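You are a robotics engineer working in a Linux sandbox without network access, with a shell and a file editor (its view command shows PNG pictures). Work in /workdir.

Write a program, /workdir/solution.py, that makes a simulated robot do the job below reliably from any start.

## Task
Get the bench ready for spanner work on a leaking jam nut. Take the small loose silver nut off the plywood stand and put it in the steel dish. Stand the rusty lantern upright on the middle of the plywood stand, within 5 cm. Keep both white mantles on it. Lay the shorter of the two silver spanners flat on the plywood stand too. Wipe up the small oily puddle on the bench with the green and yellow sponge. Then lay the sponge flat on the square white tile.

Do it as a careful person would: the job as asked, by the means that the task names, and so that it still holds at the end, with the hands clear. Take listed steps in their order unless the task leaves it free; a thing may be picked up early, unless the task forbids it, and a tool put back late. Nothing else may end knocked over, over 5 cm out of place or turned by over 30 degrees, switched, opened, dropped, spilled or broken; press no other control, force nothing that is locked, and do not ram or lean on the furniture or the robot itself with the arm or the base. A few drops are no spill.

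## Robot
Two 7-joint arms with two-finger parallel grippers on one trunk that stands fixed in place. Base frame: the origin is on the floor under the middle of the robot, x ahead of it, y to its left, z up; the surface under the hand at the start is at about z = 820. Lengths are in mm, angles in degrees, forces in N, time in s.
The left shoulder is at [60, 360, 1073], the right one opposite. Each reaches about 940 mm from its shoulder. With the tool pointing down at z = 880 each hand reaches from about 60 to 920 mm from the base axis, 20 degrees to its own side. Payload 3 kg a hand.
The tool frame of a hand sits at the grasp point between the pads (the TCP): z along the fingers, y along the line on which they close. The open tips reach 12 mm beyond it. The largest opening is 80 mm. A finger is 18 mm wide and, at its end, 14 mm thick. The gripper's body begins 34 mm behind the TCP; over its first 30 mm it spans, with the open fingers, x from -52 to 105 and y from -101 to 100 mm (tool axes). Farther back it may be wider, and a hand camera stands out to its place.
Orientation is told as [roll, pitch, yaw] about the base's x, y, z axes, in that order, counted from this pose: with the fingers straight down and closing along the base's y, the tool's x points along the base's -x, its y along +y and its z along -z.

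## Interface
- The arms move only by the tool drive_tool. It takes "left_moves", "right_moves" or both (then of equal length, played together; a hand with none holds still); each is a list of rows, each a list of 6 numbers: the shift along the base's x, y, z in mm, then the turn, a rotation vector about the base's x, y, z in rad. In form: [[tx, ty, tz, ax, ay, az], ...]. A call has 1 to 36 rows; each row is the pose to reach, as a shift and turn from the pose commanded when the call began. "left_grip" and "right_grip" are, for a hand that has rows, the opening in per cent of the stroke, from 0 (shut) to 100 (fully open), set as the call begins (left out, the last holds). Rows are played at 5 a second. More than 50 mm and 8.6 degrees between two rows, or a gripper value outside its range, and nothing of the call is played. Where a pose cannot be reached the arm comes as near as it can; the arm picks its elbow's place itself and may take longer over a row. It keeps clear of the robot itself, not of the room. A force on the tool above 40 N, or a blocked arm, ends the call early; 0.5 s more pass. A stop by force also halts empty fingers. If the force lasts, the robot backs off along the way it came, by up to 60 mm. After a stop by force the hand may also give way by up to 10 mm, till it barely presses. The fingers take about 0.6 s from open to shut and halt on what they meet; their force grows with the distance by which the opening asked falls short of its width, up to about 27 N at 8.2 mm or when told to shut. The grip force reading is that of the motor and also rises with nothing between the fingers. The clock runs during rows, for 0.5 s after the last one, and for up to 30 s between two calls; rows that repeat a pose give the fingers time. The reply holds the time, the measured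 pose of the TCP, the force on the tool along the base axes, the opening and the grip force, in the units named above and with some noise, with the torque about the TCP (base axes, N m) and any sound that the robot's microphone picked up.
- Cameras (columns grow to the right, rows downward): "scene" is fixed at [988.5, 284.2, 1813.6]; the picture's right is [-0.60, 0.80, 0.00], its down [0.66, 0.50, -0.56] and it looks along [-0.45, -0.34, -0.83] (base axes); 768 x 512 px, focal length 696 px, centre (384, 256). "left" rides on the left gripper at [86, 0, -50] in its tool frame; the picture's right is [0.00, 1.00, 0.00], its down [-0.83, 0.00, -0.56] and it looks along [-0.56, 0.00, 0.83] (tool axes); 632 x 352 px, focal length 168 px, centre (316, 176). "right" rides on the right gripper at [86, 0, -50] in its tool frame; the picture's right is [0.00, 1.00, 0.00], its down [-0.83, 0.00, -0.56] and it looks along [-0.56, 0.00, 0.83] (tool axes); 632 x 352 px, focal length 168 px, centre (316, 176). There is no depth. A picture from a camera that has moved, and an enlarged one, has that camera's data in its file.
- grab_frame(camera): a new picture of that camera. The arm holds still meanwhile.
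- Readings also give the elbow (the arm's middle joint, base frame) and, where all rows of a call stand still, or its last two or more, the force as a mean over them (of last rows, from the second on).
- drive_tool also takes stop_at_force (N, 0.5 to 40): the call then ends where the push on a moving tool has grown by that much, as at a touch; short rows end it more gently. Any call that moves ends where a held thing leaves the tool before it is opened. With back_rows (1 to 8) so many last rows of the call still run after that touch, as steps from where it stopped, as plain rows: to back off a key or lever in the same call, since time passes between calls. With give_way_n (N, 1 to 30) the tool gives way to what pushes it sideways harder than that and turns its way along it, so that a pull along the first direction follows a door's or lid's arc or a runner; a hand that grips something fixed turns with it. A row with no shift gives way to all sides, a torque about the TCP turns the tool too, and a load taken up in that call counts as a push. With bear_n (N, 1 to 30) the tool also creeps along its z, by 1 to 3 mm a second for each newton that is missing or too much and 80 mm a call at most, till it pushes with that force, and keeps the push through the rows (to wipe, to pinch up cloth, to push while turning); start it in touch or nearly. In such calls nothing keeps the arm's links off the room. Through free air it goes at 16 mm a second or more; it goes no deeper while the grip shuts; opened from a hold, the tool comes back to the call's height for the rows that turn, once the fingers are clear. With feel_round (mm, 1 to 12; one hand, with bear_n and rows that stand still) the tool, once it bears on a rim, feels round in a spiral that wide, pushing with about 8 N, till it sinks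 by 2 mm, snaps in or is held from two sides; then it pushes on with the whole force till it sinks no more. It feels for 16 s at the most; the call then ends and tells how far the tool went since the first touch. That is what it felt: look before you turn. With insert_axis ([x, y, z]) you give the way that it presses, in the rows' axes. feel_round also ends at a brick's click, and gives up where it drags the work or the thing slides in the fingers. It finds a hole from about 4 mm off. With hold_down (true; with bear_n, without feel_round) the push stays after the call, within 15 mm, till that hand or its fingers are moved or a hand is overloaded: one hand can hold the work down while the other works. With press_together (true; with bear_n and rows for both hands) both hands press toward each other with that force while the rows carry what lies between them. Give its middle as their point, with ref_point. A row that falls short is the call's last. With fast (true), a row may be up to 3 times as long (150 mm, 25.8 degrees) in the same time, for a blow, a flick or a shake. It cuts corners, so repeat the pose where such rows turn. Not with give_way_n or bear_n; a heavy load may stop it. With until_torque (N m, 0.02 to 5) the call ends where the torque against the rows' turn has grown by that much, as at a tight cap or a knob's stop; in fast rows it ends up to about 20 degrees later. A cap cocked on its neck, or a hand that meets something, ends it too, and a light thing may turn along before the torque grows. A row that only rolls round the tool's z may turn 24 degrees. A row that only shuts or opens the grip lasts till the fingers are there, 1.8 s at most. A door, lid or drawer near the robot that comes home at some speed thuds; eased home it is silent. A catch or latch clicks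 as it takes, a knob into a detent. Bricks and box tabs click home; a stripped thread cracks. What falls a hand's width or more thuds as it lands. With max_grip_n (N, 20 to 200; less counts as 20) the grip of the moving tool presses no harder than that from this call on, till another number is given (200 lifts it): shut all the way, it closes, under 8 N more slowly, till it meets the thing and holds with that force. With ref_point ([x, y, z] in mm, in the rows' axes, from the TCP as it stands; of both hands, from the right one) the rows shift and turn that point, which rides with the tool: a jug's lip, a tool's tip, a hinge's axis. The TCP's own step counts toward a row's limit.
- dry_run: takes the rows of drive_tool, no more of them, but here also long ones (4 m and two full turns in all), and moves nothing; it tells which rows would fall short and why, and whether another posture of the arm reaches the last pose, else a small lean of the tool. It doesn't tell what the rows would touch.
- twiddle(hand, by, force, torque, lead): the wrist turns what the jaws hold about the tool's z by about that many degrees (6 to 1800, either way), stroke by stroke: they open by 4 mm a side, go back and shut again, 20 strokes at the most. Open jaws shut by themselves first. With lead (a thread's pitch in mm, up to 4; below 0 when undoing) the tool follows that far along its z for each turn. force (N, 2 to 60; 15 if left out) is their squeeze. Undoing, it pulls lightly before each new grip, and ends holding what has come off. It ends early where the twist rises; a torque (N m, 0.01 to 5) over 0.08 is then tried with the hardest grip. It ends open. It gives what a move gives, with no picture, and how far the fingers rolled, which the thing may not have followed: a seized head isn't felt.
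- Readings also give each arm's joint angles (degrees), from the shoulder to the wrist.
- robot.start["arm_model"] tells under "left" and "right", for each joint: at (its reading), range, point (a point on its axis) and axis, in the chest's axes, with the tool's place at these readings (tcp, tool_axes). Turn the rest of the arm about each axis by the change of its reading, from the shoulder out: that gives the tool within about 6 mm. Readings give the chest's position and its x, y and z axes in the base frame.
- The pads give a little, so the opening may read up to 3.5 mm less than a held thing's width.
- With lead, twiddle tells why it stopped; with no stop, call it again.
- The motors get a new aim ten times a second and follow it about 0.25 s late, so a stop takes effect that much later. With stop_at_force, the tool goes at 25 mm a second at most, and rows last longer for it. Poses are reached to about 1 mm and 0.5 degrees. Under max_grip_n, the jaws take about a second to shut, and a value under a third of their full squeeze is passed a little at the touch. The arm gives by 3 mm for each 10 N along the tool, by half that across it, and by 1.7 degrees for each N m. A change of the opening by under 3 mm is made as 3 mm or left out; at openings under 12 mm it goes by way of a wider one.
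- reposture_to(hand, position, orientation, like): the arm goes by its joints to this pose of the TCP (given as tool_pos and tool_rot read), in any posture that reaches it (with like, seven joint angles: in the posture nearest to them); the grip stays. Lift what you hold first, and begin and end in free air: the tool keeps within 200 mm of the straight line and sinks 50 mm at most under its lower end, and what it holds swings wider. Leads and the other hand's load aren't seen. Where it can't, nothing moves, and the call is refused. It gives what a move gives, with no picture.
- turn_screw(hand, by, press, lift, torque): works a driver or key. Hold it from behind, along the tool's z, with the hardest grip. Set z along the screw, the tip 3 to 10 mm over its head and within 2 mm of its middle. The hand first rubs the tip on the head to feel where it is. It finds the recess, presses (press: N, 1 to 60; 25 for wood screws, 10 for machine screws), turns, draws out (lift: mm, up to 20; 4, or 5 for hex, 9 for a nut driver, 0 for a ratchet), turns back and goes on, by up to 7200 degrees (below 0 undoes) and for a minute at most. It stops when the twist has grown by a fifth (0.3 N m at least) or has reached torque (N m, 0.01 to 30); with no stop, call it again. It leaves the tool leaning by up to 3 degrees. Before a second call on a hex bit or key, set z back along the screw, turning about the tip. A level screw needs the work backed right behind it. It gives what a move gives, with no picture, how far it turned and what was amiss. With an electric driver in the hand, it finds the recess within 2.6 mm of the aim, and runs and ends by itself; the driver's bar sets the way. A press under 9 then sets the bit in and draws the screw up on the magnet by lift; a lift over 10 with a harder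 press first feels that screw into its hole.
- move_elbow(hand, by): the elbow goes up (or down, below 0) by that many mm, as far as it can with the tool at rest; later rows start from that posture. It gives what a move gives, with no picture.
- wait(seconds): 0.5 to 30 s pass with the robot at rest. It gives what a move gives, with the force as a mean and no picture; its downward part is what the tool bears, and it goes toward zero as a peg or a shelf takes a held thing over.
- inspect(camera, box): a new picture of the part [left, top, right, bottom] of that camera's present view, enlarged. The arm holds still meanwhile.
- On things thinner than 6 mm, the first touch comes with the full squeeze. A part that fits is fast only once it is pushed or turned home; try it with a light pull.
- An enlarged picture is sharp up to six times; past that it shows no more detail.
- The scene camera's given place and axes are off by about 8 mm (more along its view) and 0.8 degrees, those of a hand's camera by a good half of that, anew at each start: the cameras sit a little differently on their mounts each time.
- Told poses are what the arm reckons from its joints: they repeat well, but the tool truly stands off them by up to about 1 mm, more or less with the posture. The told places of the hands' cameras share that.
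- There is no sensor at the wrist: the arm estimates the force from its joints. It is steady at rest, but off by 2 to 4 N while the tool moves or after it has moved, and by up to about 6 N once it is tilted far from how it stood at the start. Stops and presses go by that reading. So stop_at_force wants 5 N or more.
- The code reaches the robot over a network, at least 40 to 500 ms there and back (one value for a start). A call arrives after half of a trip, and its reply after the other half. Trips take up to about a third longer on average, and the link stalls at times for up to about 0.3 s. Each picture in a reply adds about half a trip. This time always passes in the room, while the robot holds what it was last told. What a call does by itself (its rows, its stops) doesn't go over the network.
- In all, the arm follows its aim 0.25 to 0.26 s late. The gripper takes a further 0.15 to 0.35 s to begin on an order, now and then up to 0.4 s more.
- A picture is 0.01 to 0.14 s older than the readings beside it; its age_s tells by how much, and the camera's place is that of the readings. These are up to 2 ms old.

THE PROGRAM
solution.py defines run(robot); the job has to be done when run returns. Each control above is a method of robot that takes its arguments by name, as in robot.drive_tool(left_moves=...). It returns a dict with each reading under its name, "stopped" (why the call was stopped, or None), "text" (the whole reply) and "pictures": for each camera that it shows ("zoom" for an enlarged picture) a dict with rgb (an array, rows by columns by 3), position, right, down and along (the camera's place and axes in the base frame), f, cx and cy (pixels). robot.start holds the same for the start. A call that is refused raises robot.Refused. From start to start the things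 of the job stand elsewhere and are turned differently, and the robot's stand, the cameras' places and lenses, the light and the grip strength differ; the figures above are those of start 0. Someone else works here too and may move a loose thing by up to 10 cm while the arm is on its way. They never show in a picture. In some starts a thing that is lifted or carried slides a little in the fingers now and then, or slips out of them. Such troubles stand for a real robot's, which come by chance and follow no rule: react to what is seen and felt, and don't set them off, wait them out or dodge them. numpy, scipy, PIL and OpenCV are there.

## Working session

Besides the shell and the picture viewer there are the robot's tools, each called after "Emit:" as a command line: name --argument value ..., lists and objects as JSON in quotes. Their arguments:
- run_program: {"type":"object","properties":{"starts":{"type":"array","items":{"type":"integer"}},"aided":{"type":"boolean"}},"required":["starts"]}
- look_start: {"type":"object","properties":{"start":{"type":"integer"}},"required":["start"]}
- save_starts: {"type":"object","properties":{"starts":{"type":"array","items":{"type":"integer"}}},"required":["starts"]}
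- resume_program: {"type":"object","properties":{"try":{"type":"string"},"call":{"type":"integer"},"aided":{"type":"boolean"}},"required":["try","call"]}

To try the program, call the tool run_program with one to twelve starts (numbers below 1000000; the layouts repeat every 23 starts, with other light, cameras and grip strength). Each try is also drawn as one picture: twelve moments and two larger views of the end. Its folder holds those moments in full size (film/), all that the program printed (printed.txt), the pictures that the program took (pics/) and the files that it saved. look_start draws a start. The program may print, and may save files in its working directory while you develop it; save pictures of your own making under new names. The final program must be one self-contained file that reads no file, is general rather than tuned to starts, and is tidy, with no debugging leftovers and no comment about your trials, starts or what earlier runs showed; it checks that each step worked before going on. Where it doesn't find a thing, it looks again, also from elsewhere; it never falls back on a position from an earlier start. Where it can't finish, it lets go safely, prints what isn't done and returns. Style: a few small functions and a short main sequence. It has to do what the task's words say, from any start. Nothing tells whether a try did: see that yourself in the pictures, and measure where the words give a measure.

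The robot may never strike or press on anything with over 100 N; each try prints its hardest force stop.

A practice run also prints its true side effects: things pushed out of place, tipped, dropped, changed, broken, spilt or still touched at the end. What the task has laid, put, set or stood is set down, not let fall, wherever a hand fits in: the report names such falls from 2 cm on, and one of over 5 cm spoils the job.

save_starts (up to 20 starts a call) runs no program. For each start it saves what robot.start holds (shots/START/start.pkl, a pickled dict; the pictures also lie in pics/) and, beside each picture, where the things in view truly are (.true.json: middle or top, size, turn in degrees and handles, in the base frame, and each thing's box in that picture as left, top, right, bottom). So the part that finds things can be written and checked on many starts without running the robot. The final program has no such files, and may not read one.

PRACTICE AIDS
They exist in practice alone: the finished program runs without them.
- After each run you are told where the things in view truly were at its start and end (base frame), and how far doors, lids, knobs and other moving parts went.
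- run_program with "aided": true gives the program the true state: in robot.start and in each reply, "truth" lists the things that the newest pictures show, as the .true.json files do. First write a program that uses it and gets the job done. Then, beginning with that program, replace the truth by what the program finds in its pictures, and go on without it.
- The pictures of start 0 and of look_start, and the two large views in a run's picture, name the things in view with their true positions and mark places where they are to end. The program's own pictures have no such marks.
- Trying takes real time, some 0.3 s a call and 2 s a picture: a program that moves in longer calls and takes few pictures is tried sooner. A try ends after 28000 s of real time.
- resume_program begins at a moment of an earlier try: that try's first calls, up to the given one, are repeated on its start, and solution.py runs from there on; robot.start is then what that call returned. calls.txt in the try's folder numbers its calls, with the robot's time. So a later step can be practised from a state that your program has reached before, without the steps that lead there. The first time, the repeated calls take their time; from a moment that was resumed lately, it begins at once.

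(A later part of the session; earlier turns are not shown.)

View /workdir/view/a.png

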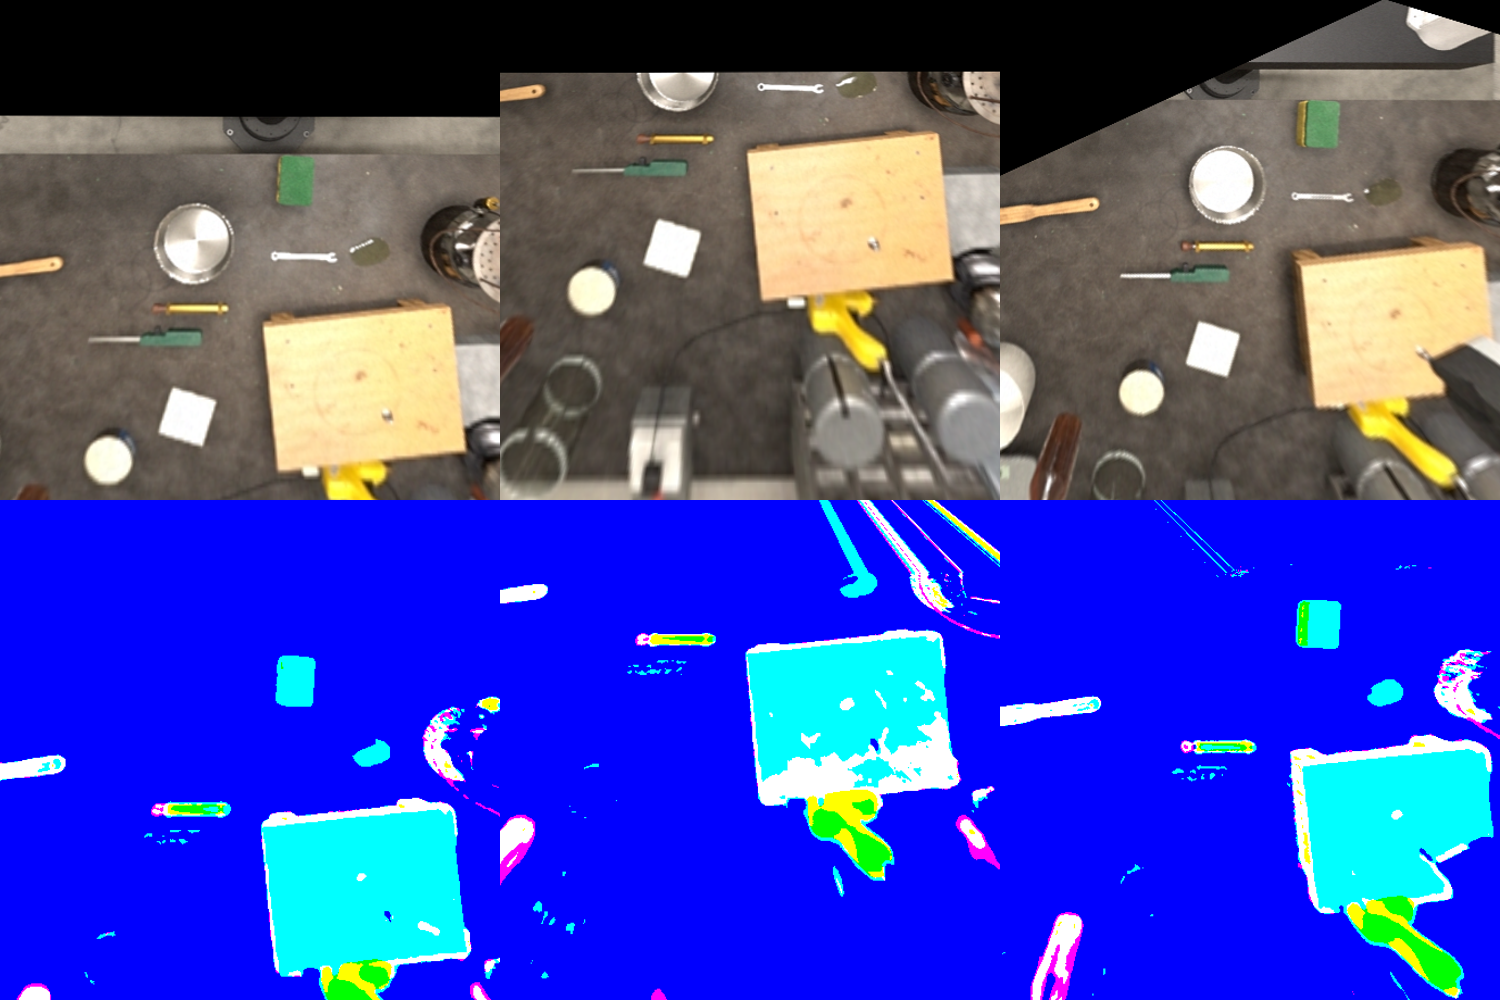

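```bash
cd /workdir && wc -l src/*.py && cat src/a_head.py src/b_vision.py
```

```text
   65 src/a_head.py
  266 src/b_vision.py
  343 src/c_motion.py
  257 src/d_steps.py
   53 src/z_collect.py
   42 src/z_dev.py
   29 src/z_drop.py
 1055 total
"""Get the bench ready for spanner work.

The nut goes into the dish, the lantern and the short spanner onto the plywood stand; the puddle
is wiped up and the sponge laid on the tile. Things are found by size and colour in top views
made from the hand cameras' pictures. Lengths are in mm, angles in degrees, in the base frame.
"""
from collections import namedtuple
from contextlib import suppress
from itertools import product

import cv2
import numpy as np
from scipy.ndimage import map_coordinates
from scipy.spatial.transform import Rotation

BENCH = 820.0
STAND = BENCH + 65.0
DISH_FLOOR = BENCH + 14.0
TILE_TOP = BENCH + 6.0
STAND_SIZE = (340.0, 260.0)
BACK_CLUTTER = BENCH + 220.0      # how high the things behind the stand reach
ROBOT_FRONT = 250.0               # all that is nearer belongs to the robot
GRIP_BACK = 28.0                  # the spanner is held this far behind its middle
ROD_TOP = 334.0                   # the lantern's centre rod, above its foot
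CARRY = STAND + 45.0              # the hand's height while it carries small things
LANTERN_WAY = STAND + 340.0       # and while it carries the lantern
RING_TOP = 243.0                  # the flat ring of its cage, above its foot
UP = np.array([0.0, 0.0, 1.0])

# The circles by which round things are known: radius, and height above the foot.
NUT_EDGES = [(9.2, 1), (7.9, 10)]
DISH_EDGES = [(74.5, 42), (62.5, 14)]
RING_EDGES = [(57.5, RING_TOP), (71.5, RING_TOP)]

# pos: the middle of a thing's foot; yaw: the way of its long side; size: length and width.
Thing = namedtuple("Thing", "pos yaw size", defaults=(0.0, None))


class Setback(Exception):
    """A step went wrong in a way that another attempt may mend."""


def heading(yaw):
    return np.array([np.cos(np.radians(yaw)), np.sin(np.radians(yaw)), 0.0])


def bearing(vector):
    return np.degrees(np.arctan2(vector[1], vector[0]))


def nearest_turn(yaw, wish, period=180.0):
    """Of the angles yaw + k * period, the one nearest to wish."""
    return wish + (yaw - wish + period / 2) % period - period / 2


def apart(a, b):
    return float(np.hypot(*(a[:2] - b[:2])))


def outside(box, points):
    """How far points lie outside a thing's rectangle in plan (below 0: inside)."""
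    axes = np.array([heading(box.yaw), heading(box.yaw + 90)])
    return (np.abs((points - box.pos) @ axes.T) - np.array(box.size) / 2).max(-1)


# ---------------------------------------------------------------- seeing

def project(pic, points):
    """Picture columns and rows of points; far outside the picture for points behind the lens."""
    ray = points - pic["position"]
    scale = pic["f"] / np.maximum(ray @ pic["along"], 1e-3)
    return pic["cx"] + scale * (ray @ pic["right"]), pic["cy"] + scale * (ray @ pic["down"])


def calibrate(pic, tcp, axes):
    """A hand camera's offset from its told place (tool axes) and its colour for neutral grey.

    Both come from the open fingers, where the black pads meet the grey metal.
    """
    colours = np.log(cv2.GaussianBlur(pic["rgb"].astype(np.float32), (0, 0), 0.8) + 4)
    run = np.linspace(0.08, 0.92, 10)
    seam = np.array([[9, 48.7, 10 - 15 * t] for t in run] + [[9 - 18 * t, 48.7, -5] for t in run])

    def sample(channel, outward, offsets):
        points = np.array([(seam + [0, outward, 0]) * [1, side, 1] for side in (-1, 1)])
        u, v = project(pic, tcp + (points - offsets[:, None, None]) @ axes.T)
        return map_coordinates(colours[..., channel], [v - 0.5, u - 0.5], order=1)

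    offset = np.zeros(3)
    for span, step in ((19.5, 1.5), (1.5, 0.25)):
        trials = offset + np.array(list(product(np.arange(-span, span + 0.01, step), repeat=3)))
        contrast = (sample(1, 1, trials) - sample(1, -1, trials)).sum(1)
        offset = trials[np.sqrt(contrast.clip(0)).mean(1).argmax()]
    grey = np.array([np.median(sample(channel, 2.8, offset[None])) for channel in range(3)])
    return offset, grey - grey[1]


class TopView:
    """A picture redrawn as the level plane at height z would look from straight above."""

    def __init__(self, pic, centre, half, z):
        self.mm = float(np.clip(half / 180, 0.4, 2.0))
        steps = np.arange(-half, half, self.mm)
        self.points = np.stack(
            np.meshgrid(centre[0] + steps, centre[1] + steps, [z], indexing="ij"), -1)[:, :, 0]
        u, v = project(pic, self.points)
        rows, columns = pic["rgb"].shape[:2]
        self.seen = (u > 1) & (u < columns - 1) & (v > 1) & (v < rows - 1)
        self.seen &= ~self.behind_hand(pic)
        self.radius = np.hypot(*np.meshgrid(steps, steps))
        rgb = cv2.remap(cv2.GaussianBlur(pic["rgb"].astype(np.float32), (0, 0), 0.6),
                        np.float32(u.clip(0, columns) - 0.5), np.float32(v.clip(0, rows) - 0.5),
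                        cv2.INTER_LINEAR, borderMode=cv2.BORDER_REPLICATE)
        colour = np.float32(np.log(rgb + 4) - pic["grey"])
        self.light = colour[..., 1].copy()
        self.red, self.blue = colour[..., 0] - self.light, colour[..., 2] - self.light

    def behind_hand(self, pic):
        x, y, z = np.moveaxis((self.points - pic["position"]) @ pic["axes"], -1, 0)
        between_fingers = (-x * (pic["opening"] / 2 - 3) > 100 * np.abs(y)) & (z > -0.45 * x)
        return (z < -0.95 * x) & ~between_fingers

    def morph(self, mask, operation, size):
        width = 2 * int(size / self.mm / 2) + 1
        disc = cv2.getStructuringElement(cv2.MORPH_ELLIPSE, (width, width))
        return cv2.morphologyEx(np.uint8(mask & self.seen), operation, disc) > 0

    def lighter(self, size):
        """By how much each point is lighter than the ground within about size of it."""
        shrink = max(1, int(size / self.mm / 15))
        coarse = np.uint8(self.light[::shrink, ::shrink].clip(0, 6) * 42)
        ground = cv2.medianBlur(coarse, 2 * int(size / self.mm / shrink) + 1) / np.float32(42)
        return self.light - cv2.resize(ground, self.light.shape[::-1])

    def patches(self, mask):
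        """The connected patches of a mask as rectangles, the largest first."""
        count, labels, stats, _ = cv2.connectedComponentsWithStats(np.uint8(mask & self.seen))
        for label in 1 + np.argsort(-stats[1:count, cv2.CC_STAT_AREA]):
            yield enclose(self.points[labels == label])


def enclose(points):
    centre, size, yaw = cv2.minAreaRect(np.float32(points[:, :2]))
    return Thing(np.array([*centre, points[0, 2]]), yaw if size[0] >= size[1] else yaw + 90,
                 (max(size), min(size)))


def correlate(image, kernel):
    return cv2.filter2D(np.float32(image), -1, np.float32(kernel), borderType=cv2.BORDER_CONSTANT)


def best_place(points, score):
    """The top of a score map and the middle of the points that come near it."""
    near = points[score >= score.max() - 0.01]
    peak = points[np.unravel_index(score.argmax(), score.shape)]
    return float(score.max()), near[np.linalg.norm(near - peak, axis=-1) < 12].mean(0)


def fit_box(view, mask, size, foot, least):
    """The rectangle of that size which the mask fills and stops around, if it scores enough."""
    reach = int((np.hypot(*size) / 2 + 14) / view.mm)

    def trial(part, yaw):
        mm = view.mm * part[0].step
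        steps = np.arange(-(reach // part[0].step), reach // part[0].step + 1) * mm
        grid = np.stack(np.meshgrid(steps, steps, [0], indexing="ij"), -1)[:, :, 0]
        gap = outside(Thing(np.zeros(3), yaw, size), grid)
        body, rim = (0.5 - gap / mm).clip(0, 1), (gap > 2) & (gap < 12)
        ends = rim & (np.abs(grid @ heading(yaw + 90)) < size[1] / 2)
        kernel = body / body.sum() - 0.8 * rim / rim.sum() - 0.5 * ends / ends.sum()
        filled = np.where(view.seen, mask, 0.4)[part]
        return (*best_place(view.points[part], correlate(filled, kernel)), yaw)

    coarse = (slice(0, None, max(1, int(min(size[1] / 4, 6) / view.mm))),) * 2
    _, place, yaw = max((trial(coarse, yaw) for yaw in range(0, 180, 6)), key=lambda t: t[0])
    cell = ((place - view.points[0, 0])[:2] / view.mm).astype(int)
    fine = tuple(slice(max(0, i - reach - 10), i + reach + 10, 1) for i in cell)
    score, place, yaw = max((trial(fine, yaw + turn) for turn in range(-4, 5)), key=lambda t: t[0])
    SCORES.append(score)
    return Thing(np.array([*place[:2], foot]), yaw, size) if score > least else None


def fit_circles(pic, centre, half, foot, circles, least):
    """The upright round thing whose edges follow these (radius, height) circles, if any does."""
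    score = 0
    for radius, height in circles:
        view = TopView(pic, centre, half, foot + height)
        blur = max(view.mm, 0.5) / view.mm
        layers = cv2.GaussianBlur(np.dstack([view.light, 1.5 * (view.red - view.blue)]),
                                  (0, 0), 0.7 * blur)
        slope = np.gradient(layers, axis=0) + 1j * np.gradient(layers, axis=1)
        edge = view.seen * (slope ** 2).sum(-1) / ((np.abs(slope) ** 2).sum(-1) + 0.03 ** 2)
        steps = np.arange(-int(radius / view.mm) - 5, int(radius / view.mm) + 6)
        spoke = steps[:, None] + 1j * steps
        ring = np.exp(-0.5 * ((np.abs(spoke) - radius / view.mm) / blur) ** 2)
        ring = ring / ring.sum() * np.exp(2j * np.angle(spoke)) / len(circles)
        score = score + correlate(edge.real, ring.real) + correlate(edge.imag, ring.imag)
    score, place = best_place(view.points, score)
    SCORES.append(score)
    return Thing(np.array([*place[:2], foot])) if score > least else None


def wood(view):
    return (view.red > 0.15) & (view.blue < -0.14) & (view.blue > -0.42) & view.seen


def silver(view, foot):
    """Bare metal: grey within the plywood's outline, or light and grey on the dark bench."""
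    grey = view.red - view.blue < 0.28
    if foot == BENCH:
        return grey & (view.lighter(30) > 0.3)
    outlines, _ = cv2.findContours(np.uint8(view.morph(wood(view), cv2.MORPH_OPEN, 8)),
                                   cv2.RETR_EXTERNAL, cv2.CHAIN_APPROX_SIMPLE)
    board = np.zeros(grey.shape, np.uint8)
    if outlines:
        cv2.fillConvexPoly(board, cv2.convexHull(max(outlines, key=cv2.contourArea)), 1)
    return grey & view.morph(board > 0, cv2.MORPH_ERODE, 5)


def green(view):
    return (view.red < -0.2) & (view.red < view.blue + 0.1)


def white(view, by):
    return (np.abs(view.red) < 0.1) & (view.blue > -0.13) & (view.lighter(150) > by)


def see_stand(pic, centre, half):
    view = TopView(pic, centre, half, STAND)
    mask = wood(view)
    if mask.any():
        mask &= view.light > np.median(view.light[mask]) - 0.3
    return fit_box(view, view.morph(mask, cv2.MORPH_CLOSE, 20), STAND_SIZE, STAND, 0.9)


def small_patches(view, mask, foot):
    """Nut-sized patches wholly in view, each with the share of plain ground round it."""
    plain = (np.abs(view.lighter(30)) < 0.25) & (wood(view) == (foot == STAND))
    for patch in view.patches(mask):
        if patch.size[0] < 40 and patch.size[1] > 9 and patch.pos[0] > ROBOT_FRONT:
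            radius = np.linalg.norm(view.points - patch.pos, axis=-1)
            if view.seen[radius < 22].sum() * view.mm ** 2 > 3.05 * 22 ** 2:
                yield patch, plain[(radius > 16) & (radius < 30)].mean()


def see_nut(pic, centre, half):
    views = {foot: TopView(pic, centre, half, foot + 5) for foot in (STAND, BENCH)}
    for foot, view in views.items():
        metal = view.morph(silver(view, foot), cv2.MORPH_CLOSE, 8)
        for patch, plain in small_patches(view, metal, foot):
            least = 0.33 if foot == STAND or plain > 0.7 else 0.43
            nut = fit_circles(pic, patch.pos, 25, foot, NUT_EDGES, least)
            if nut and plain > (0.3 if foot == STAND else 0.5):
                return nut
    for foot, view in views.items():
        # On its side it shows no circles, only light and dark grey facets.
        shade = view.lighter(30)
        facets = view.morph(np.abs(shade) > 0.25, cv2.MORPH_CLOSE, 4)
        for patch, plain in small_patches(view, facets, foot):
            core = np.linalg.norm(view.points - patch.pos, axis=-1) < 11
            if (plain > 0.7 and 16 < patch.size[0] < 28
                    and np.ptp(np.percentile(shade[core], (8, 92))) > 0.65
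                    and np.median((view.red - view.blue)[core]) < 0.25):
                return Thing(np.array([*patch.pos[:2], foot]))
    return None


def see_dish(pic, centre, half):
    return fit_circles(pic, centre, half, BENCH, DISH_EDGES, 0.52)


def see_lantern(pic, centre, half):
    for foot in (BENCH, STAND):
        lantern = fit_circles(pic, centre, half, foot, RING_EDGES, 0.48)
        if lantern:
            return lantern
    return None


def rod_shows(pic, point):
    """Whether the lantern's dark rod stands out against the room at that point."""
    u, v = project(pic, point + np.linspace(-9, 9, 37)[:, None] * pic["right"])
    light = map_coordinates(pic["rgb"].mean(-1), [v, u], order=1, mode="nearest")
    SCORES.append(light.min() / light.max())
    return light.min() < 0.3 * light.max()


def count_mantles(pic, lantern):
    view = TopView(pic, lantern.pos, 60, lantern.pos[2] + RING_TOP - 40)
    inside = view.radius < 42
    mask = inside & (view.red - view.blue < 0.08)
    mask &= view.light > np.percentile(view.light[inside], 90) - 0.7
    mask = view.morph(view.morph(mask, cv2.MORPH_CLOSE, 2), cv2.MORPH_OPEN, 9)
    return sum(patch.size[0] > 20 for patch in view.patches(mask))


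def see_spanner(pic, centre, half):
    for foot in (BENCH, STAND):
        view = TopView(pic, centre, half, foot + 3)
        # Counting green in makes a steel tube on a green handle too long to pass.
        mask = view.morph(silver(view, foot) | green(view), cv2.MORPH_CLOSE, 6)
        spanner = fit_box(view, mask, (130, 8), foot, 0.68)
        if spanner:
            return spanner
    return None


def see_sponge(pic, centre, half):
    for foot in (BENCH, STAND):
        view = TopView(pic, centre, half, foot + 32)
        for face in (green(view) & (view.blue < -0.24), (view.red > 0) & (view.blue < -0.6)):
            sponge = fit_box(view, face, (90, 60), foot, 0.7)
            if sponge:
                return sponge
    return None


def see_tile(pic, centre, half):
    view = TopView(pic, centre, half, TILE_TOP)
    fits = (fit_box(view, white(view, by), (90, 90), TILE_TOP, 0.76) for by in (0.8, 0.6, 0.45))
    return next(filter(None, fits), None)


def see_puddle(pic, centre, half):
    view = TopView(pic, centre, half, BENCH)
    red, blue = (cv2.GaussianBlur(c, (0, 0), 1.5 / view.mm) for c in (view.red, view.blue))
    oil = (blue < -0.17) & (blue > -0.5) & (red > -0.04) & (red < 0.11)
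    oil &= np.abs(view.lighter(80) + 0.15) < 0.3
    return next(view.patches(view.morph(oil, cv2.MORPH_OPEN, 14)), None)
```

```bash
cd /workdir && cat src/c_motion.py
```

```text
# How each thing is seen: its finder, the height of what the finder looks for, and the half width
# of a close look. How it is held: the opening to reach for it, the one to hold it, and the
# openings that the fingers read when they really hold it.
Kind = namedtuple("Kind", "see height half reach hold widths", defaults=(None, 0, None))
KINDS = {
    "stand": Kind(see_stand, 0, 260),
    "dish": Kind(see_dish, 30, 110),
    "tile": Kind(see_tile, 0, 100),
    "puddle": Kind(see_puddle, 0, 100),
    "nut": Kind(see_nut, 5, 60, reach=40, widths=(7, 23)),
    "spanner": Kind(see_spanner, 3, 100, reach=32, widths=(4.5, 14)),
    "lantern": Kind(see_lantern, RING_TOP, 100, reach=60, widths=(2.5, 9)),
    "sponge": Kind(see_sponge, 32, 90, reach=80, hold=40, widths=(36, 64)),
}


# ---------------------------------------------------------------- moving

DOWN = np.diag([-1.0, 1.0, -1.0])
HOVER = 140.0                     # how far the hand stands back from a thing to look at it

# Points on the outside of the right hand and wrist, and on what it may carry (tool axes).
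HAND = np.array([*product((-31, 31), (-101, -50, 0, 50, 101), (-34, -70, -100)),
                 *product((-52,), (-35, 0, 35), (-34, -70)),
                 *product((70, 105), (-30, 0, 30), (-36,)), *product((120,), (-30, 30), (-70,)),
                 *product((-45, 45), (-45, 45), (-150, -210, -270)), (-65, -65, -190),
                 *product((0,), (-40, 0, 40), (-10,))], float)
LOAD = np.array([*product((-85, 85), (0,), (15,)), *product((-45, 0, 45), (-50, 0, 50), (25,))])


def pose_at(point, yaw, lean=0.0):
    """A pose: the grasp point, the way the hand faces, and how far the fingers lean that way."""
    return np.array([*point, yaw, lean], float)


def tool_axes(poses):
    return Rotation.from_euler("ZY", poses[..., 3:] * [1, -1], degrees=True).as_matrix() @ DOWN


def backed(pose, distance):
    return pose - np.r_[distance * tool_axes(pose)[:, 2], 0, 0]


def raised(pose, height):
    return pose + np.r_[height * UP, 0, 0]


def at_height(pose, z):
    return raised(pose, z - pose[2])


class Arm:
    """One arm with its gripper and its camera."""

    def __init__(self, robot, side):
        self.robot, self.side = robot, side
        self.mirror = np.array([1, 1 if side == "right" else -1, 1])
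        self.shoulder = np.array([60.0, -360.0, 1073.0]) * self.mirror
        self.pose, self.held, self.taken_at, self.swung = np.zeros(5), None, None, False
        self.views, self.blocked = list(VIEWS[side]), []
        self.read(robot.start)
        pic = robot.start["pictures"][side]
        self.offset, self.grey = calibrate(pic, self.pose[:3], self.axes)
        self.lens = {key: pic[key] for key in ("f", "cx", "cy")}
        self.corner = pic["rgb"].shape[1::-1]
        self.mount = {key: pic[key] @ self.axes for key in ("right", "down", "along")}
        self.mount["position"] = (pic["position"] - self.pose[:3]) @ self.axes + self.offset

    def read(self, reply):
        self.opening = reply[f"{self.side}_opening"]
        self.squeeze = reply[f"{self.side}_grip_force"]
        self.joints = np.array(reply[f"{self.side}_joint angles"])
        self.elbow = np.array(reply[f"{self.side}_elbow"])
        turn = Rotation.from_euler("xyz", reply[f"{self.side}_tool_rot"], degrees=True)
        self.axes = turn.as_matrix() @ DOWN
        yaw = nearest_turn(bearing(self.axes[:, 1]) - 90, self.pose[3], 360)
        lean = np.degrees(np.arcsin(self.axes[:, 2] @ heading(yaw)))
        self.pose = pose_at(reply[f"{self.side}_tool_pos"], yaw, lean)

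    def facing(self, point):
        return bearing(point[:3] - self.shoulder)

    def reaches(self, pose, hover=HOVER):
        """Whether the arm spans a pose and its hover; the wrist is 207 behind and 88 aside."""
        along, ray = tool_axes(pose)[:, 2], pose[:3] - self.shoulder
        ahead = np.abs(ray @ along - 207 - np.array([0, hover])).max()
        return np.hypot(ahead, np.linalg.norm(np.cross(ray, along)) - 88) < 706

    def look(self, centre, half):
        """An enlarged picture of the level square around a point."""
        camera = {key: self.axes @ vector for key, vector in self.mount.items()}
        camera["position"] += self.pose[:3]
        square = centre + half * np.array(list(product((-1, 1), (-1, 1), (0,))))
        pixels = np.array(project({**camera, **self.lens}, square))
        low = np.clip(pixels.min(1), 0, np.subtract(self.corner, 60))
        high = np.clip(pixels.max(1), low + 30, self.corner)
        pic = self.robot.inspect(camera=self.side, box=[int(p) for p in (*low, *high)])
        pic = pic["pictures"]["zoom"]
        return dict(pic, position=pic["position"] + self.axes @ self.offset, grey=self.grey,
                    axes=self.axes, opening=self.opening)

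    def drive(self, rows, **options):
        reply = self.robot.drive_tool(**{f"{self.side}_moves": rows}, **options)
        self.read(reply)
        return reply["stopped"]

    def play(self, poses, **options):
        """Drive through poses; returns why the arm stopped early, if it did."""
        for first in range(0, len(poses), 36):
            part = poses[first:first + 36]
            turns = Rotation.from_matrix(tool_axes(part) @ self.axes.T).as_rotvec()
            stopped = self.drive(np.hstack([part[:, :3] - self.pose[:3], turns]).tolist(), **options)
            if stopped:
                return stopped
        return None

    def move(self, goal, step=45.0, **options):
        """Go straight to a pose, gently at both ends, in rows of at most step mm."""
        way = goal - self.pose
        count = max(np.linalg.norm(way[:3]) / step, np.linalg.norm(way[3:]) / 7) * np.pi / 2
        shares = (1 - np.cos(np.linspace(0, np.pi, int(count) + 2)[1:])) / 2
        stopped = self.play(self.pose + shares[:, None] * way, **options)
        if stopped or np.linalg.norm((goal - self.pose)[:3]) > 12:
            raise Setback(stopped or f"the {self.side} hand fell short of its aim")

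    def feel(self, goal):
        """Creep to a pose, slowest at the end; returns whether a touch ended the move."""
        length = np.linalg.norm((goal - self.pose)[:3]) + 1e-6
        to_go = np.r_[np.arange(0, 12, 1.2), np.arange(12, length, 3.0)]
        shares = to_go[to_go < length][::-1] / length
        return bool(self.play(goal + shares[:, None] * (self.pose - goal), stop_at_force=6))

    def lower(self, pose, slack):
        """Come straight down till something bears, which must be less than slack above pose."""
        stops = [np.inf] * 2
        while self.feel(raised(pose, -5)) and self.pose[2] > pose[2] + 3:
            # The force is only an estimate: an early touch counts once it comes three times.
            stops.append(self.pose[2])
            if stops[-3] - stops[-1] < 3:
                break
        if self.pose[2] > pose[2] + slack:
            self.blocked.append(pose)
            raise Setback("something is in the way under the hand")

    def was_blocked(self, pose):
        return any(apart(pose, other) < 15 and abs(nearest_turn(pose[3] - other[3], 0)) < 30
                   for other in self.blocked)

    def ease_off(self):
        """Rise till the fingertips no longer press on what they touched."""
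        touch = self.pose[2]
        for _ in range(4):
            if self.pose[2] < touch + 0.6:
                self.move(raised(self.pose, 1.5))

    def set_opening(self, width):
        if abs(width - self.opening) > 1:
            self.drive([[0.0] * 6], **{f"{self.side}_grip": float(width) * 100 / 80})

    def holds(self):
        """Whether the fingers are still kept apart by the thing they took."""
        least, most = KINDS[self.held].widths if self.held else (0, 0)
        return least < self.opening < most and self.squeeze > 2.5

    def grasp(self, name):
        self.held, self.taken_at = name, self.pose
        self.set_opening(KINDS[name].hold)
        if not self.holds():
            raise Setback(f"the fingers missed the {name}")

    def release(self, retreat):
        self.set_opening(KINDS[self.held].reach)
        self.held = None
        self.move(backed(self.pose, retreat), step=25)

    def swing_elbow(self, inward):
        """Swing the left elbow some 50 degrees inward, or back, with the hand at rest."""
        if inward != self.swung:
            change = np.array([45, 20, -70, 0, 57, 13, -25]) * (1 if inward else -1)
            angles = Rotation.from_matrix(self.axes @ DOWN).as_euler("xyz", degrees=True)
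            self.read(self.robot.reposture_to(
                hand=self.side, position=self.pose[:3].tolist(), orientation=angles.tolist(),
                like=(self.joints + change).tolist()))
            self.swung = inward


REST = {"left": pose_at([330, 420, 1300], -10, 12), "right": pose_at([400, -330, 1300], 0)}

# Where to look from, and the middle and half width of what is searched from there.
VIEWS = {
    "left": [(REST["left"], (540, 200), 360),
             (pose_at([430, 160, 1360], -10, 10), (620, 150), 400)],
    "right": [(pose_at([400, -150, 1330], 0), (450, -130), 450),
              (pose_at([520, -110, 1290], 0, 15), (760, -100), 440),
              (pose_at([420, -330, 1230], 25, 5), (560, -200), 460),
              (pose_at([380, 20, 1300], -15, 5), (560, -50), 460)],
}


class Workcell:
    """Both arms, and where the things were last seen."""

    def __init__(self, robot):
        self.left, self.right = Arm(robot, "left"), Arm(robot, "right")
        self.known = {}
        self.spill, self.wiped, self.mantles_on = None, False, True

    def clearance(self, arm, poses, points=HAND, ignore=None):
        """The least gap between the hand in these poses and the bench or what stands on it."""
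        points = poses[:, None, :3] + (points * arm.mirror) @ tool_axes(poses).transpose(0, 2, 1)
        height = points[..., 2]
        gaps = [height - BENCH]
        for name, radius, top in (("lantern", 88, 260), ("lantern", 25, ROD_TOP), ("dish", 75, 42)):
            if name in self.known and name != ignore:
                foot = self.known[name].pos
                aside = np.linalg.norm((points - foot)[..., :2], axis=-1) - radius
                gaps.append(np.maximum(aside, height - foot[2] - top))
        if "stand" in self.known:
            stand = self.known["stand"]
            behind = stand._replace(pos=stand.pos + (stand.size[1] + 55) * heading(depthwise(stand)))
            gaps.append(np.maximum(outside(stand, points), height - STAND))
            gaps.append(np.maximum(outside(behind, points), height - BACK_CLUTTER))
        return np.min(gaps)

    def choose(self, arm, poses, ignore=None, hover=HOVER, ample=15):
        """The first pose in reach that leaves the hand ample room, else the one with the most."""
        def room(pose):
            gap = self.clearance(arm, np.linspace(pose, raised(pose, 60), 3), HAND, ignore)
            return round(min(gap, 2 if arm.was_blocked(pose) else ample))

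        best = max((pose for pose in poses if arm.reaches(pose, hover)), key=room, default=None)
        if best is None or room(best) < 2:
            raise Setback("no pose in reach leaves the hand room")
        return best

    def route(self, arm, goal):
        """The shortest clear way to a pose: straight, or by one point in between."""
        def room(*stops):
            poses = np.vstack([np.linspace(a, b, 16) for a, b in zip(stops, stops[1:])])
            return self.clearance(arm, poses, outline)

        outline = HAND if arm.held == "nut" else np.vstack([HAND, LOAD])
        needed = min(30, room(arm.pose, arm.pose) - 2, room(goal, goal) - 2)
        vias = [pose_at(point, *(arm.pose + share * (goal - arm.pose))[3:]) for point, share in
                product(product(range(360, 780, 80), range(-340, 420, 80), CARRY + np.arange(0, 430, 70)),
                        (0.5, 0, 1))]
        vias.sort(key=lambda via: sum(np.linalg.norm((via - end)[:3]) for end in (arm.pose, goal)))
        for way in [[goal]] + [[via, goal] for via in vias]:
            if (way[0] is goal or arm.reaches(way[0], 0)) and room(arm.pose, *way) >= needed:
                return way
        raise Setback(f"the {arm.side} hand has no clear way")

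    def travel(self, arm, goal):
        """Take a hand to a pose in free air, with the other one out of its way."""
        other = self.left if arm is self.right else self.right
        for mover, aim in ((other, REST[other.side]), (arm, goal)):
            if np.abs(aim - mover.pose).max() > 3:
                for pose in self.route(mover, aim):
                    mover.move(pose, step=22 if mover.held else 48)

    def see(self, arm, name, centre, half):
        thing = KINDS[name].see(arm.look(centre + KINDS[name].height * UP, half), centre, half)
        if thing:
            self.known[name] = thing
        return thing

    def find(self, arm, name):
        """Search for a thing from one viewpoint after the other, the present one first."""
        for pose, centre, half in sorted(arm.views, key=lambda view: apart(view[0], arm.pose) > 10):
            self.travel(arm, pose)
            regions = [(np.array([*centre, BENCH]), half)]
            if name == "nut":
                # Too small to make out in a wide picture: the stand first, then piece by piece.
                pieces = product((-0.25 * half, 0.25 * half), (-0.6 * half, 0, 0.6 * half), (0,))
                regions = [(self.known["stand"].pos, 210)] + [
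                    (regions[0][0] + piece, 0.4 * half) for piece in pieces]
            for region in regions:
                if self.see(arm, name, *region):
                    return self.known[name]
        raise Setback(f"the {name} is nowhere to be seen")

    def approach(self, arm, name, plan, hover=HOVER):
        """Hover by a thing until a close look finds it where expected; returns the pose to go to.

        plan(arm, thing) lists the poses that would do, the better ones first.
        """
        settled = False
        for _ in range(5):
            thing = self.known.get(name) or self.find(arm, name)
            pose = self.choose(arm, plan(arm, thing), name, hover)
            self.travel(arm, backed(pose, hover))
            if settled:
                return pose
            seen = (self.see(arm, name, thing.pos, KINDS[name].half)
                    or self.see(arm, name, thing.pos, KINDS[name].half + 120))
            settled = bool(seen) and apart(seen.pos, thing.pos) < 15
            if not seen:
                arm.views.append(arm.views.pop(0))
                self.find(arm, name)
        raise Setback(f"the {name} can't be made out from close by")

    def take(self, arm, name, pose):
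        """Pick up a thing from the hover above it."""
        aside = abs((self.known[name].pos - pose[:3]) @ heading(pose[3] + 90))
        arm.set_opening(min(80, KINDS[name].reach + 2 * aside))
        arm.move(raised(pose, 40), step=25)
        if name == "sponge":
            if arm.feel(pose) and arm.feel(pose):
                raise Setback("the fingers do not get down beside the sponge")
        else:
            arm.lower(pose, slack=5)
            arm.ease_off()
        arm.grasp(name)
        arm.move(at_height(arm.pose, CARRY), step=15)
        if not arm.holds():
            raise Setback(f"the {name} slipped out")

    def put(self, arm, pose, height=CARRY):
        """Bring the hand over a pose at that height, set the held thing down and draw back."""
        if arm.held == "lantern":
            # It hangs far below the hand, and lower still if it has slid.
            for stop in (arm.pose, pose):
                arm.move(at_height(stop, LANTERN_WAY), step=25)
            arm.lower(pose, slack=55)
        else:
            self.travel(arm, at_height(pose, height))
            arm.lower(pose, slack=15)
        arm.release(retreat=HOVER)

    def let_go(self):
        """After a setback: set down what is held where it came from, and get the hands clear."""
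        for arm in (self.left, self.right):
            if arm.holds():
                with suppress(Setback):
                    arm.move(at_height(arm.pose, max(arm.pose[2], CARRY)), step=15)
                    self.put(arm, arm.taken_at)
            if arm.held:
                arm.release(retreat=110)
            elif arm.pose[2] < 980 or self.clearance(arm, arm.pose[None]) < 20:
                arm.move(backed(arm.pose, 100), step=25)
            arm.swing_elbow(inward=False)
```

```bash
cd /workdir && cat src/d_steps.py; cat build.py; cat src/z_dev.py; cat lk.py off.py lg.py
```

```text
# ---------------------------------------------------------------- the job

def depthwise(stand):
    """The way across the stand's short side, away from the robot."""
    return nearest_turn(stand.yaw + 90, 0)


def on_stand(stand, further, leftward):
    return stand.pos + further * heading(depthwise(stand)) + leftward * heading(depthwise(stand) + 90)


def along(arm, thing, height, asides, lean=0, back=0, period=180):
    """Poses that face along a thing, the most central and comfortable first."""
    facing = arm.facing(thing.pos)
    yaws = nearest_turn(thing.yaw, facing, period) + period * np.arange(-3, 4)
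    yaws = sorted((yaw for yaw in yaws if -125 < yaw - facing < 190), key=lambda y: abs(y - facing))
    return [pose_at(thing.pos + height * UP - back * heading(yaw) + aside * heading(yaw + 90),
                    yaw, lean) for aside in asides for yaw in yaws]


def nut_grasps(arm, nut):
    """Upright if possible; on the bench also leaning back, which fits close beside the stand."""
    ways = list(product((0, 10, 20), (0, -20, 20, -40, 40, -70, 70)))
    if nut.pos[2] == BENCH:
        ways += product((-28,), (-90, -105, -120, 135, 150, 165, 180))
    return [backed(pose_at(nut.pos + 6 * UP, arm.facing(nut.pos) + turn, lean), 7)
            for lean, turn in ways]


def over_dish(arm, dish):
    return [pose_at([*dish.pos[:2], DISH_FLOOR + 14], arm.facing(dish.pos) + turn)
            for turn in (0, 40, -40)]


def bring_nut_nearer(cell):
    """The left hand moves the nut into the right one's reach, its forearm beside the lantern."""
    arm = cell.left
    pose = cell.approach(arm, "nut", nut_grasps)
    arm.swing_elbow(inward=True)
    cell.take(arm, "nut", pose)
    spot = on_stand(cell.known["stand"], -50, -40)
    cell.put(arm, pose_at([*spot[:2], arm.taken_at[2]], arm.facing(spot), pose[4]))
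    cell.known["nut"] = Thing(spot)
    arm.swing_elbow(inward=False)


def put_nut_in_dish(cell):
    arm = cell.right
    if not any(map(arm.reaches, nut_grasps(arm, cell.find(arm, "nut")))):
        bring_nut_nearer(cell)
    goal = cell.choose(arm, over_dish(arm, cell.known["dish"]), "dish")
    cell.take(arm, "nut", cell.approach(arm, "nut", nut_grasps))
    # The hand comes down beside the dish, so that the nut is never high above it.
    beside = goal + np.r_[135 * heading(bearing(arm.pose - goal)), 0, 0]
    cell.travel(arm, at_height(beside, CARRY))
    arm.move(raised(beside, 40), step=15)
    cell.put(arm, goal, goal[2] + 40)


def nut_is_in_dish(cell):
    """The dish's floor is smooth, so any fine dark detail on it is the nut."""
    floor = cell.approach(cell.right, "dish", over_dish)[:3]
    view = TopView(cell.right.look(floor, 70), floor, 70, DISH_FLOOR + 5)
    return ((view.lighter(6) < -0.25) & (view.radius < 55)).sum() * view.mm ** 2 > 30


def lantern_spot(cell):
    """Just off the stand's very middle, which leaves the other hand room for the spanner."""
    return on_stand(cell.known["stand"], 13, 21)


def rod_grasps(cell):
    """Slanting at the lantern's centre rod, above the mantles, as low as the gripper allows."""
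    def plan(arm, lantern):
        lean = 45 if lantern.pos[0] > 400 else 35
        point = lantern.pos + (ROD_TOP - 31 / np.cos(np.radians(lean))) * UP
        return [backed(pose_at(point, arm.facing(cell.known["stand"].pos), lean), 3)]
    return plan


def stand_lantern(cell):
    arm = cell.left
    pose = cell.approach(arm, "lantern", rod_grasps(cell))
    foot, spot = cell.known["lantern"].pos, lantern_spot(cell)
    arm.set_opening(KINDS["lantern"].reach)
    arm.move(backed(pose, 55), step=20)
    ring = fit_circles(arm.look(foot + RING_TOP * UP, 100), foot, 100, foot[2], RING_EDGES, 0.35)
    if not ring or apart(ring.pos, foot) > 8:
        raise Setback("the lantern is no longer where it was seen")
    arm.move(pose, step=15)
    arm.grasp("lantern")
    arm.move(at_height(pose, LANTERN_WAY), step=14)
    if not rod_shows(arm.look(arm.pose[:3], 50), arm.pose[:3] + 28 * UP):
        raise Setback("the lantern has slid in the fingers")
    cell.put(arm, pose + np.r_[spot - foot, 0, 0])
    cell.known["lantern"] = Thing(spot)


def lantern_is_on_stand(cell):
    arm = cell.left
    pose = cell.approach(arm, "lantern", rod_grasps(cell))
    lantern = cell.known["lantern"]
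    if lantern.pos[2] != STAND or apart(lantern.pos, lantern_spot(cell)) > 10:
        return False
    for turn in (0, 30, -30):
        # One mantle can hide the other.
        cell.travel(arm, backed(pose + [0, 0, 0, turn, 0], HOVER))
        cell.mantles_on = count_mantles(arm.look(lantern.pos + 200 * UP, 70), lantern) > 1
        if cell.mantles_on:
            break
    return True


def spanner_grasps(arm, spanner):
    return along(arm, spanner, 13, (0, 10, -10, 20, -20, 30, -30), back=GRIP_BACK)


def spanner_rests(cell, middle, yaw, margin):
    """Whether a spanner lying so is that far inside the stand's edge and off the lantern."""
    length = middle + np.linspace(-66, 66, 7)[:, None] * heading(yaw)
    return (outside(cell.known["stand"], length).max() < -margin
            and min(apart(point, cell.known["lantern"].pos) for point in length) > 75 + margin)


def lay_spanner(cell):
    arm, stand = cell.right, cell.known["stand"]
    cell.find(arm, "spanner")
    cell.take(arm, "spanner", cell.approach(arm, "spanner", spanner_grasps))
    spots = [on_stand(stand, *offset) for offset in product(range(-70, 0, 4), range(-130, -90, 4))]
    poses = [pose_at(spot + 14 * UP - GRIP_BACK * heading(yaw), yaw)
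             for spot in spots for yaw in depthwise(stand) + np.arange(10, 50, 4)
             if spanner_rests(cell, spot, yaw, 21)]
    cell.put(arm, cell.choose(arm, poses, ample=24))
    cell.known["spanner"] = Thing(arm.pose[:3] * [1, 1, 0] + STAND * UP
                                  + GRIP_BACK * heading(arm.pose[3]), arm.pose[3])


def spanner_is_on_stand(cell):
    arm, spanner = cell.right, cell.known.get("spanner")
    spanner = spanner and cell.see(arm, "spanner", spanner.pos, 110) or cell.find(arm, "spanner")
    return spanner.pos[2] == STAND and spanner_rests(cell, spanner.pos, spanner.yaw, 4)


def sponge_grasps(lean):
    return lambda arm, sponge: along(arm, sponge, 22, (0, 6, -6), lean)


def over_tile(lean):
    """Square with the tile if there is room for that, else at any angle."""
    return lambda arm, tile: (along(arm, tile, 22, (0, 10, -10), lean, period=90)
                              + along(arm, tile, 22, (0, 10, -10), lean, period=22.5))


def take_sponge(cell):
    """Pick up the sponge, with the fingers leaning as much as reaching the tile will need."""
    arm = cell.right
    if arm.holds():
        return
    tile = cell.known.get("tile") or cell.find(arm, "tile")
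    lean = next((lean for lean in (0, 8) if arm.reaches(over_tile(lean)(arm, tile)[0], 220)), 16)
    cell.find(arm, "sponge")
    cell.take(arm, "sponge", cell.approach(arm, "sponge", sponge_grasps(lean)))


def over_puddle(cell, puddle, lean=0):
    return pose_at(puddle.pos + 21 * UP, depthwise(cell.known["stand"]), lean)


def wipe_puddle(cell):
    arm = cell.right
    if not cell.spill:
        cell.find(arm, "puddle")
        cell.approach(arm, "puddle", lambda arm, puddle: [over_puddle(cell, puddle)], 230)
        cell.spill = cell.known["puddle"]
    take_sponge(cell)
    middle = over_puddle(cell, cell.spill, arm.taken_at[4])
    sweep = (cell.spill.size[0] / 2 + 32) * heading(middle[3] + 90)
    ends = [middle + np.r_[lane * heading(middle[3]) + side * sweep, 0, 0]
            for lane in (-10, 0, 10) for side in (-1, 1)]
    if cell.clearance(arm, np.array(ends)) < 5:
        raise Setback("there is no room to wipe")
    cell.travel(arm, raised(ends[0], 45))
    arm.lower(ends[0], slack=15)
    for end in ends[1:] + ends[:1]:
        # Pressing on is safe only while the sponge still keeps the fingertips off the bench.
        press = {"bear_n": 6} if arm.pose[2] > BENCH + 18 else {}
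        arm.move(at_height(end, arm.pose[2]), step=16, **press)
    arm.move(raised(arm.pose, 70), step=20)
    cell.wiped = True


def puddle_is_gone(cell):
    if not cell.wiped:
        return False
    cell.travel(cell.right, backed(over_puddle(cell, cell.spill), 230))
    rest = cell.see(cell.right, "puddle", cell.spill.pos, 80)
    return rest is None or outside(cell.spill, rest.pos) > 15


def lay_sponge(cell):
    arm = cell.right
    take_sponge(cell)
    cell.put(arm, cell.approach(arm, "tile", over_tile(arm.taken_at[4]), 220))


def sponge_is_on_tile(cell):
    """The sponge lies flat in the middle of the tile, whose white shows on both sides of it."""
    arm, tile = cell.right, cell.known["tile"]
    pic = arm.look(tile.pos, 110)
    sponge = see_sponge(pic, tile.pos, 110)
    view = TopView(pic, tile.pos, 110, TILE_TOP)
    gap, shows = outside(tile, view.points), white(view, 0.45)
    return (bool(sponge) and apart(sponge.pos, tile.pos) < 20
            and shows[gap < 0].mean() > 0.04 and shows[(gap > 5) & (gap < 25)].mean() < 0.08)


STEPS = [("put the nut in the dish", put_nut_in_dish, nut_is_in_dish),
         ("stand the lantern on the plywood stand", stand_lantern, lantern_is_on_stand),
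         ("lay the short spanner on the plywood stand", lay_spanner, spanner_is_on_stand),
         ("wipe up the puddle", wipe_puddle, puddle_is_gone),
         ("lay the sponge on the tile", lay_sponge, sponge_is_on_tile)]


def survey(cell):
    """Get both hands up and find what they have to keep clear of."""
    for arm in (cell.left, cell.right):
        arm.move(raised(arm.pose, 40))
    cell.find(cell.left, "lantern")
    cell.find(cell.right, "dish")
    cell.find(cell.right, "stand")


def accomplish(cell, step, check):
    """Try a step until its check passes; returns whether it did."""
    for _ in range(8):
        for action in (step, check):
            try:
                if action(cell):
                    return True
            except (Setback, cell.left.robot.Refused) as trouble:
                print("Setback:", trouble)
                with suppress(Setback, cell.left.robot.Refused):
                    cell.let_go()
    return False


def run(robot):
    cell = Workcell(robot)
    to_do = list(STEPS)
    if accomplish(cell, survey, lambda cell: "stand" in cell.known):
        while to_do and accomplish(cell, *to_do[0][1:]):
            to_do.pop(0)
    with suppress(Setback, robot.Refused):
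        cell.let_go()
        cell.travel(cell.right, REST["right"])
    undone = [step[0] for step in to_do] + ["keep both mantles on the lantern"] * (not cell.mantles_on)
    print("Not done: " + "; ".join(undone) if undone else "The job is done.")
import sys,re
src=''.join(open(f'src/{n}.py').read() for n in ('a_head','b_vision','c_motion','d_steps'))
if 'final' in sys.argv: src=re.sub(r' *SCORES\.append\(.*\)\n','',src)
else: src+=open('src/z_dev.py').read()
open('solution.py','w').write(src); compile(src,'solution.py','exec'); print(src.count('\n'),'lines')


# ---------------------------------------------------------------- dev logging
import time as _t, traceback as _tb, pickle as _pk
SCORES = []
_LOG = open("log.txt", "w"); _CLK = [0.0]; _PICS = []
def _log(*a): print("%6.1f" % _CLK[0], *a, file=_LOG, flush=True)
def _f(p): return "[" + " ".join("%.1f" % x for x in p) + "]"
_read = Arm.read
def _read2(self, reply):
    _read(self, reply); _CLK[0] = reply.get("clock", _CLK[0]); self.reply = reply
Arm.read = _read2
_drive = Arm.drive
def _drive2(self, rows, **o):
    s = _drive(self, rows, **o); r = self.reply
    _log(self.side[0], "n%d" % len(rows), o or "", _f(self.pose), "op %.1f gf %.1f" % (self.opening, r[self.side + "_grip_force"]), "F", _f(r[self.side + "_force"]), "el", _f(self.elbow), (s or "")[:150], {k: v for k, v in r.items() if "sound" in k or "hear" in k or "micro" in k} or "")
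    return s
Arm.drive = _drive2
_look = Arm.look
def _look2(self, c, h):
    p = _look(self, c, h); _PICS.append((p, c, h)); _log("  look", len(_PICS) - 1, self.side, _f(c), h); return p
Arm.look = _look2
def _wrap(name):
    fn = globals()[name]
    def w(*a):
        n = len(SCORES); t = _t.time(); r = fn(*a)
        _log("  ", name, (_f(r.pos) + " yaw %.1f %s" % (r.yaw, _f(r.size or []))) if isinstance(r, Thing) else r, np.round(SCORES[n:n + 8], 2), "%.1fs" % (_t.time() - t)); return r
    globals()[name] = w; return w
for _k in KINDS: KINDS[_k] = KINDS[_k]._replace(see=_wrap("see_" + _k))
_wrap("count_mantles"); _wrap("rod_shows")
STEPS[:] = [(a, _wrap(b.__name__), _wrap(c.__name__)) for a, b, c in STEPS]
_choose = Workcell.choose
def _choose2(self, arm, poses, ignore=None, *k, **kk):
    p = _choose(self, arm, poses, ignore, *k, **kk); _log("  choose", len(poses), _f(p), "room %.0f" % self.clearance(arm, np.linspace(p, raised(p, 60), 3), HAND, ignore)); return p
Workcell.choose = _choose2
_init = Setback.__init__
def _init2(self, *a): _init(self, *a); _log("SETBACK", *a)
Setback.__init__ = _init2
_run = run
def run(robot):
    try: _run(robot)
    finally: _pk.dump(_PICS, open("looks.pkl", "wb"))
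import pickle,glob,re
def rd(s): return sorted(glob.glob(f'runs/*_start{s}'))[-1] if '_' not in str(s) else 'runs/'+s
def looks(s): return pickle.load(open(rd(s)+'/looks.pkl','rb'))
def which(s,pat):
    "indices of looks whose next log line matches pat"
    L=open(rd(s)+'/log.txt').read().split('\n'); out=[]; cur=None
    for l in L:
        m=re.search(r'look (\d+)',l)
        if m: cur=int(m.group(1))
        elif cur is not None and re.search(pat,l) and cur not in [o[0] for o in out]: out.append((cur,l))
    return out
import re,pickle,numpy as np
SCORES=[]
exec(''.join(open(f'src/{n}.py').read() for n in ('a_head','b_vision','c_motion','d_steps')))
class Rb: start=pickle.load(open('shots/0/start.pkl','rb'))
def mk(): return Workcell(Rb)
import sys,re
# lg.py run from to : compact log
f,a,b=sys.argv[1],float(sys.argv[2]),float(sys.argv[3])
import glob
f=sorted(glob.glob(f'runs/*_start{f}'))[-1] if '_' not in f else 'runs/'+f
for l in open(f+'/log.txt'):
    try: t=float(l.split()[0])
    except: continue
    if a<=t<=b:
        l=re.sub(r"stopped in row (\d+) \(\w+ hand\): the force on the tool changed.*",r"TOUCH \1",l.rstrip()); l=re.sub(r"; the commanded.*","",l)
        if 'el' not in sys.argv: l=re.sub(r"el \[[^\]]*\]","",l)
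        print(re.sub(' +',' ',l).replace("'stop_at_force'","saf")[:170])
```

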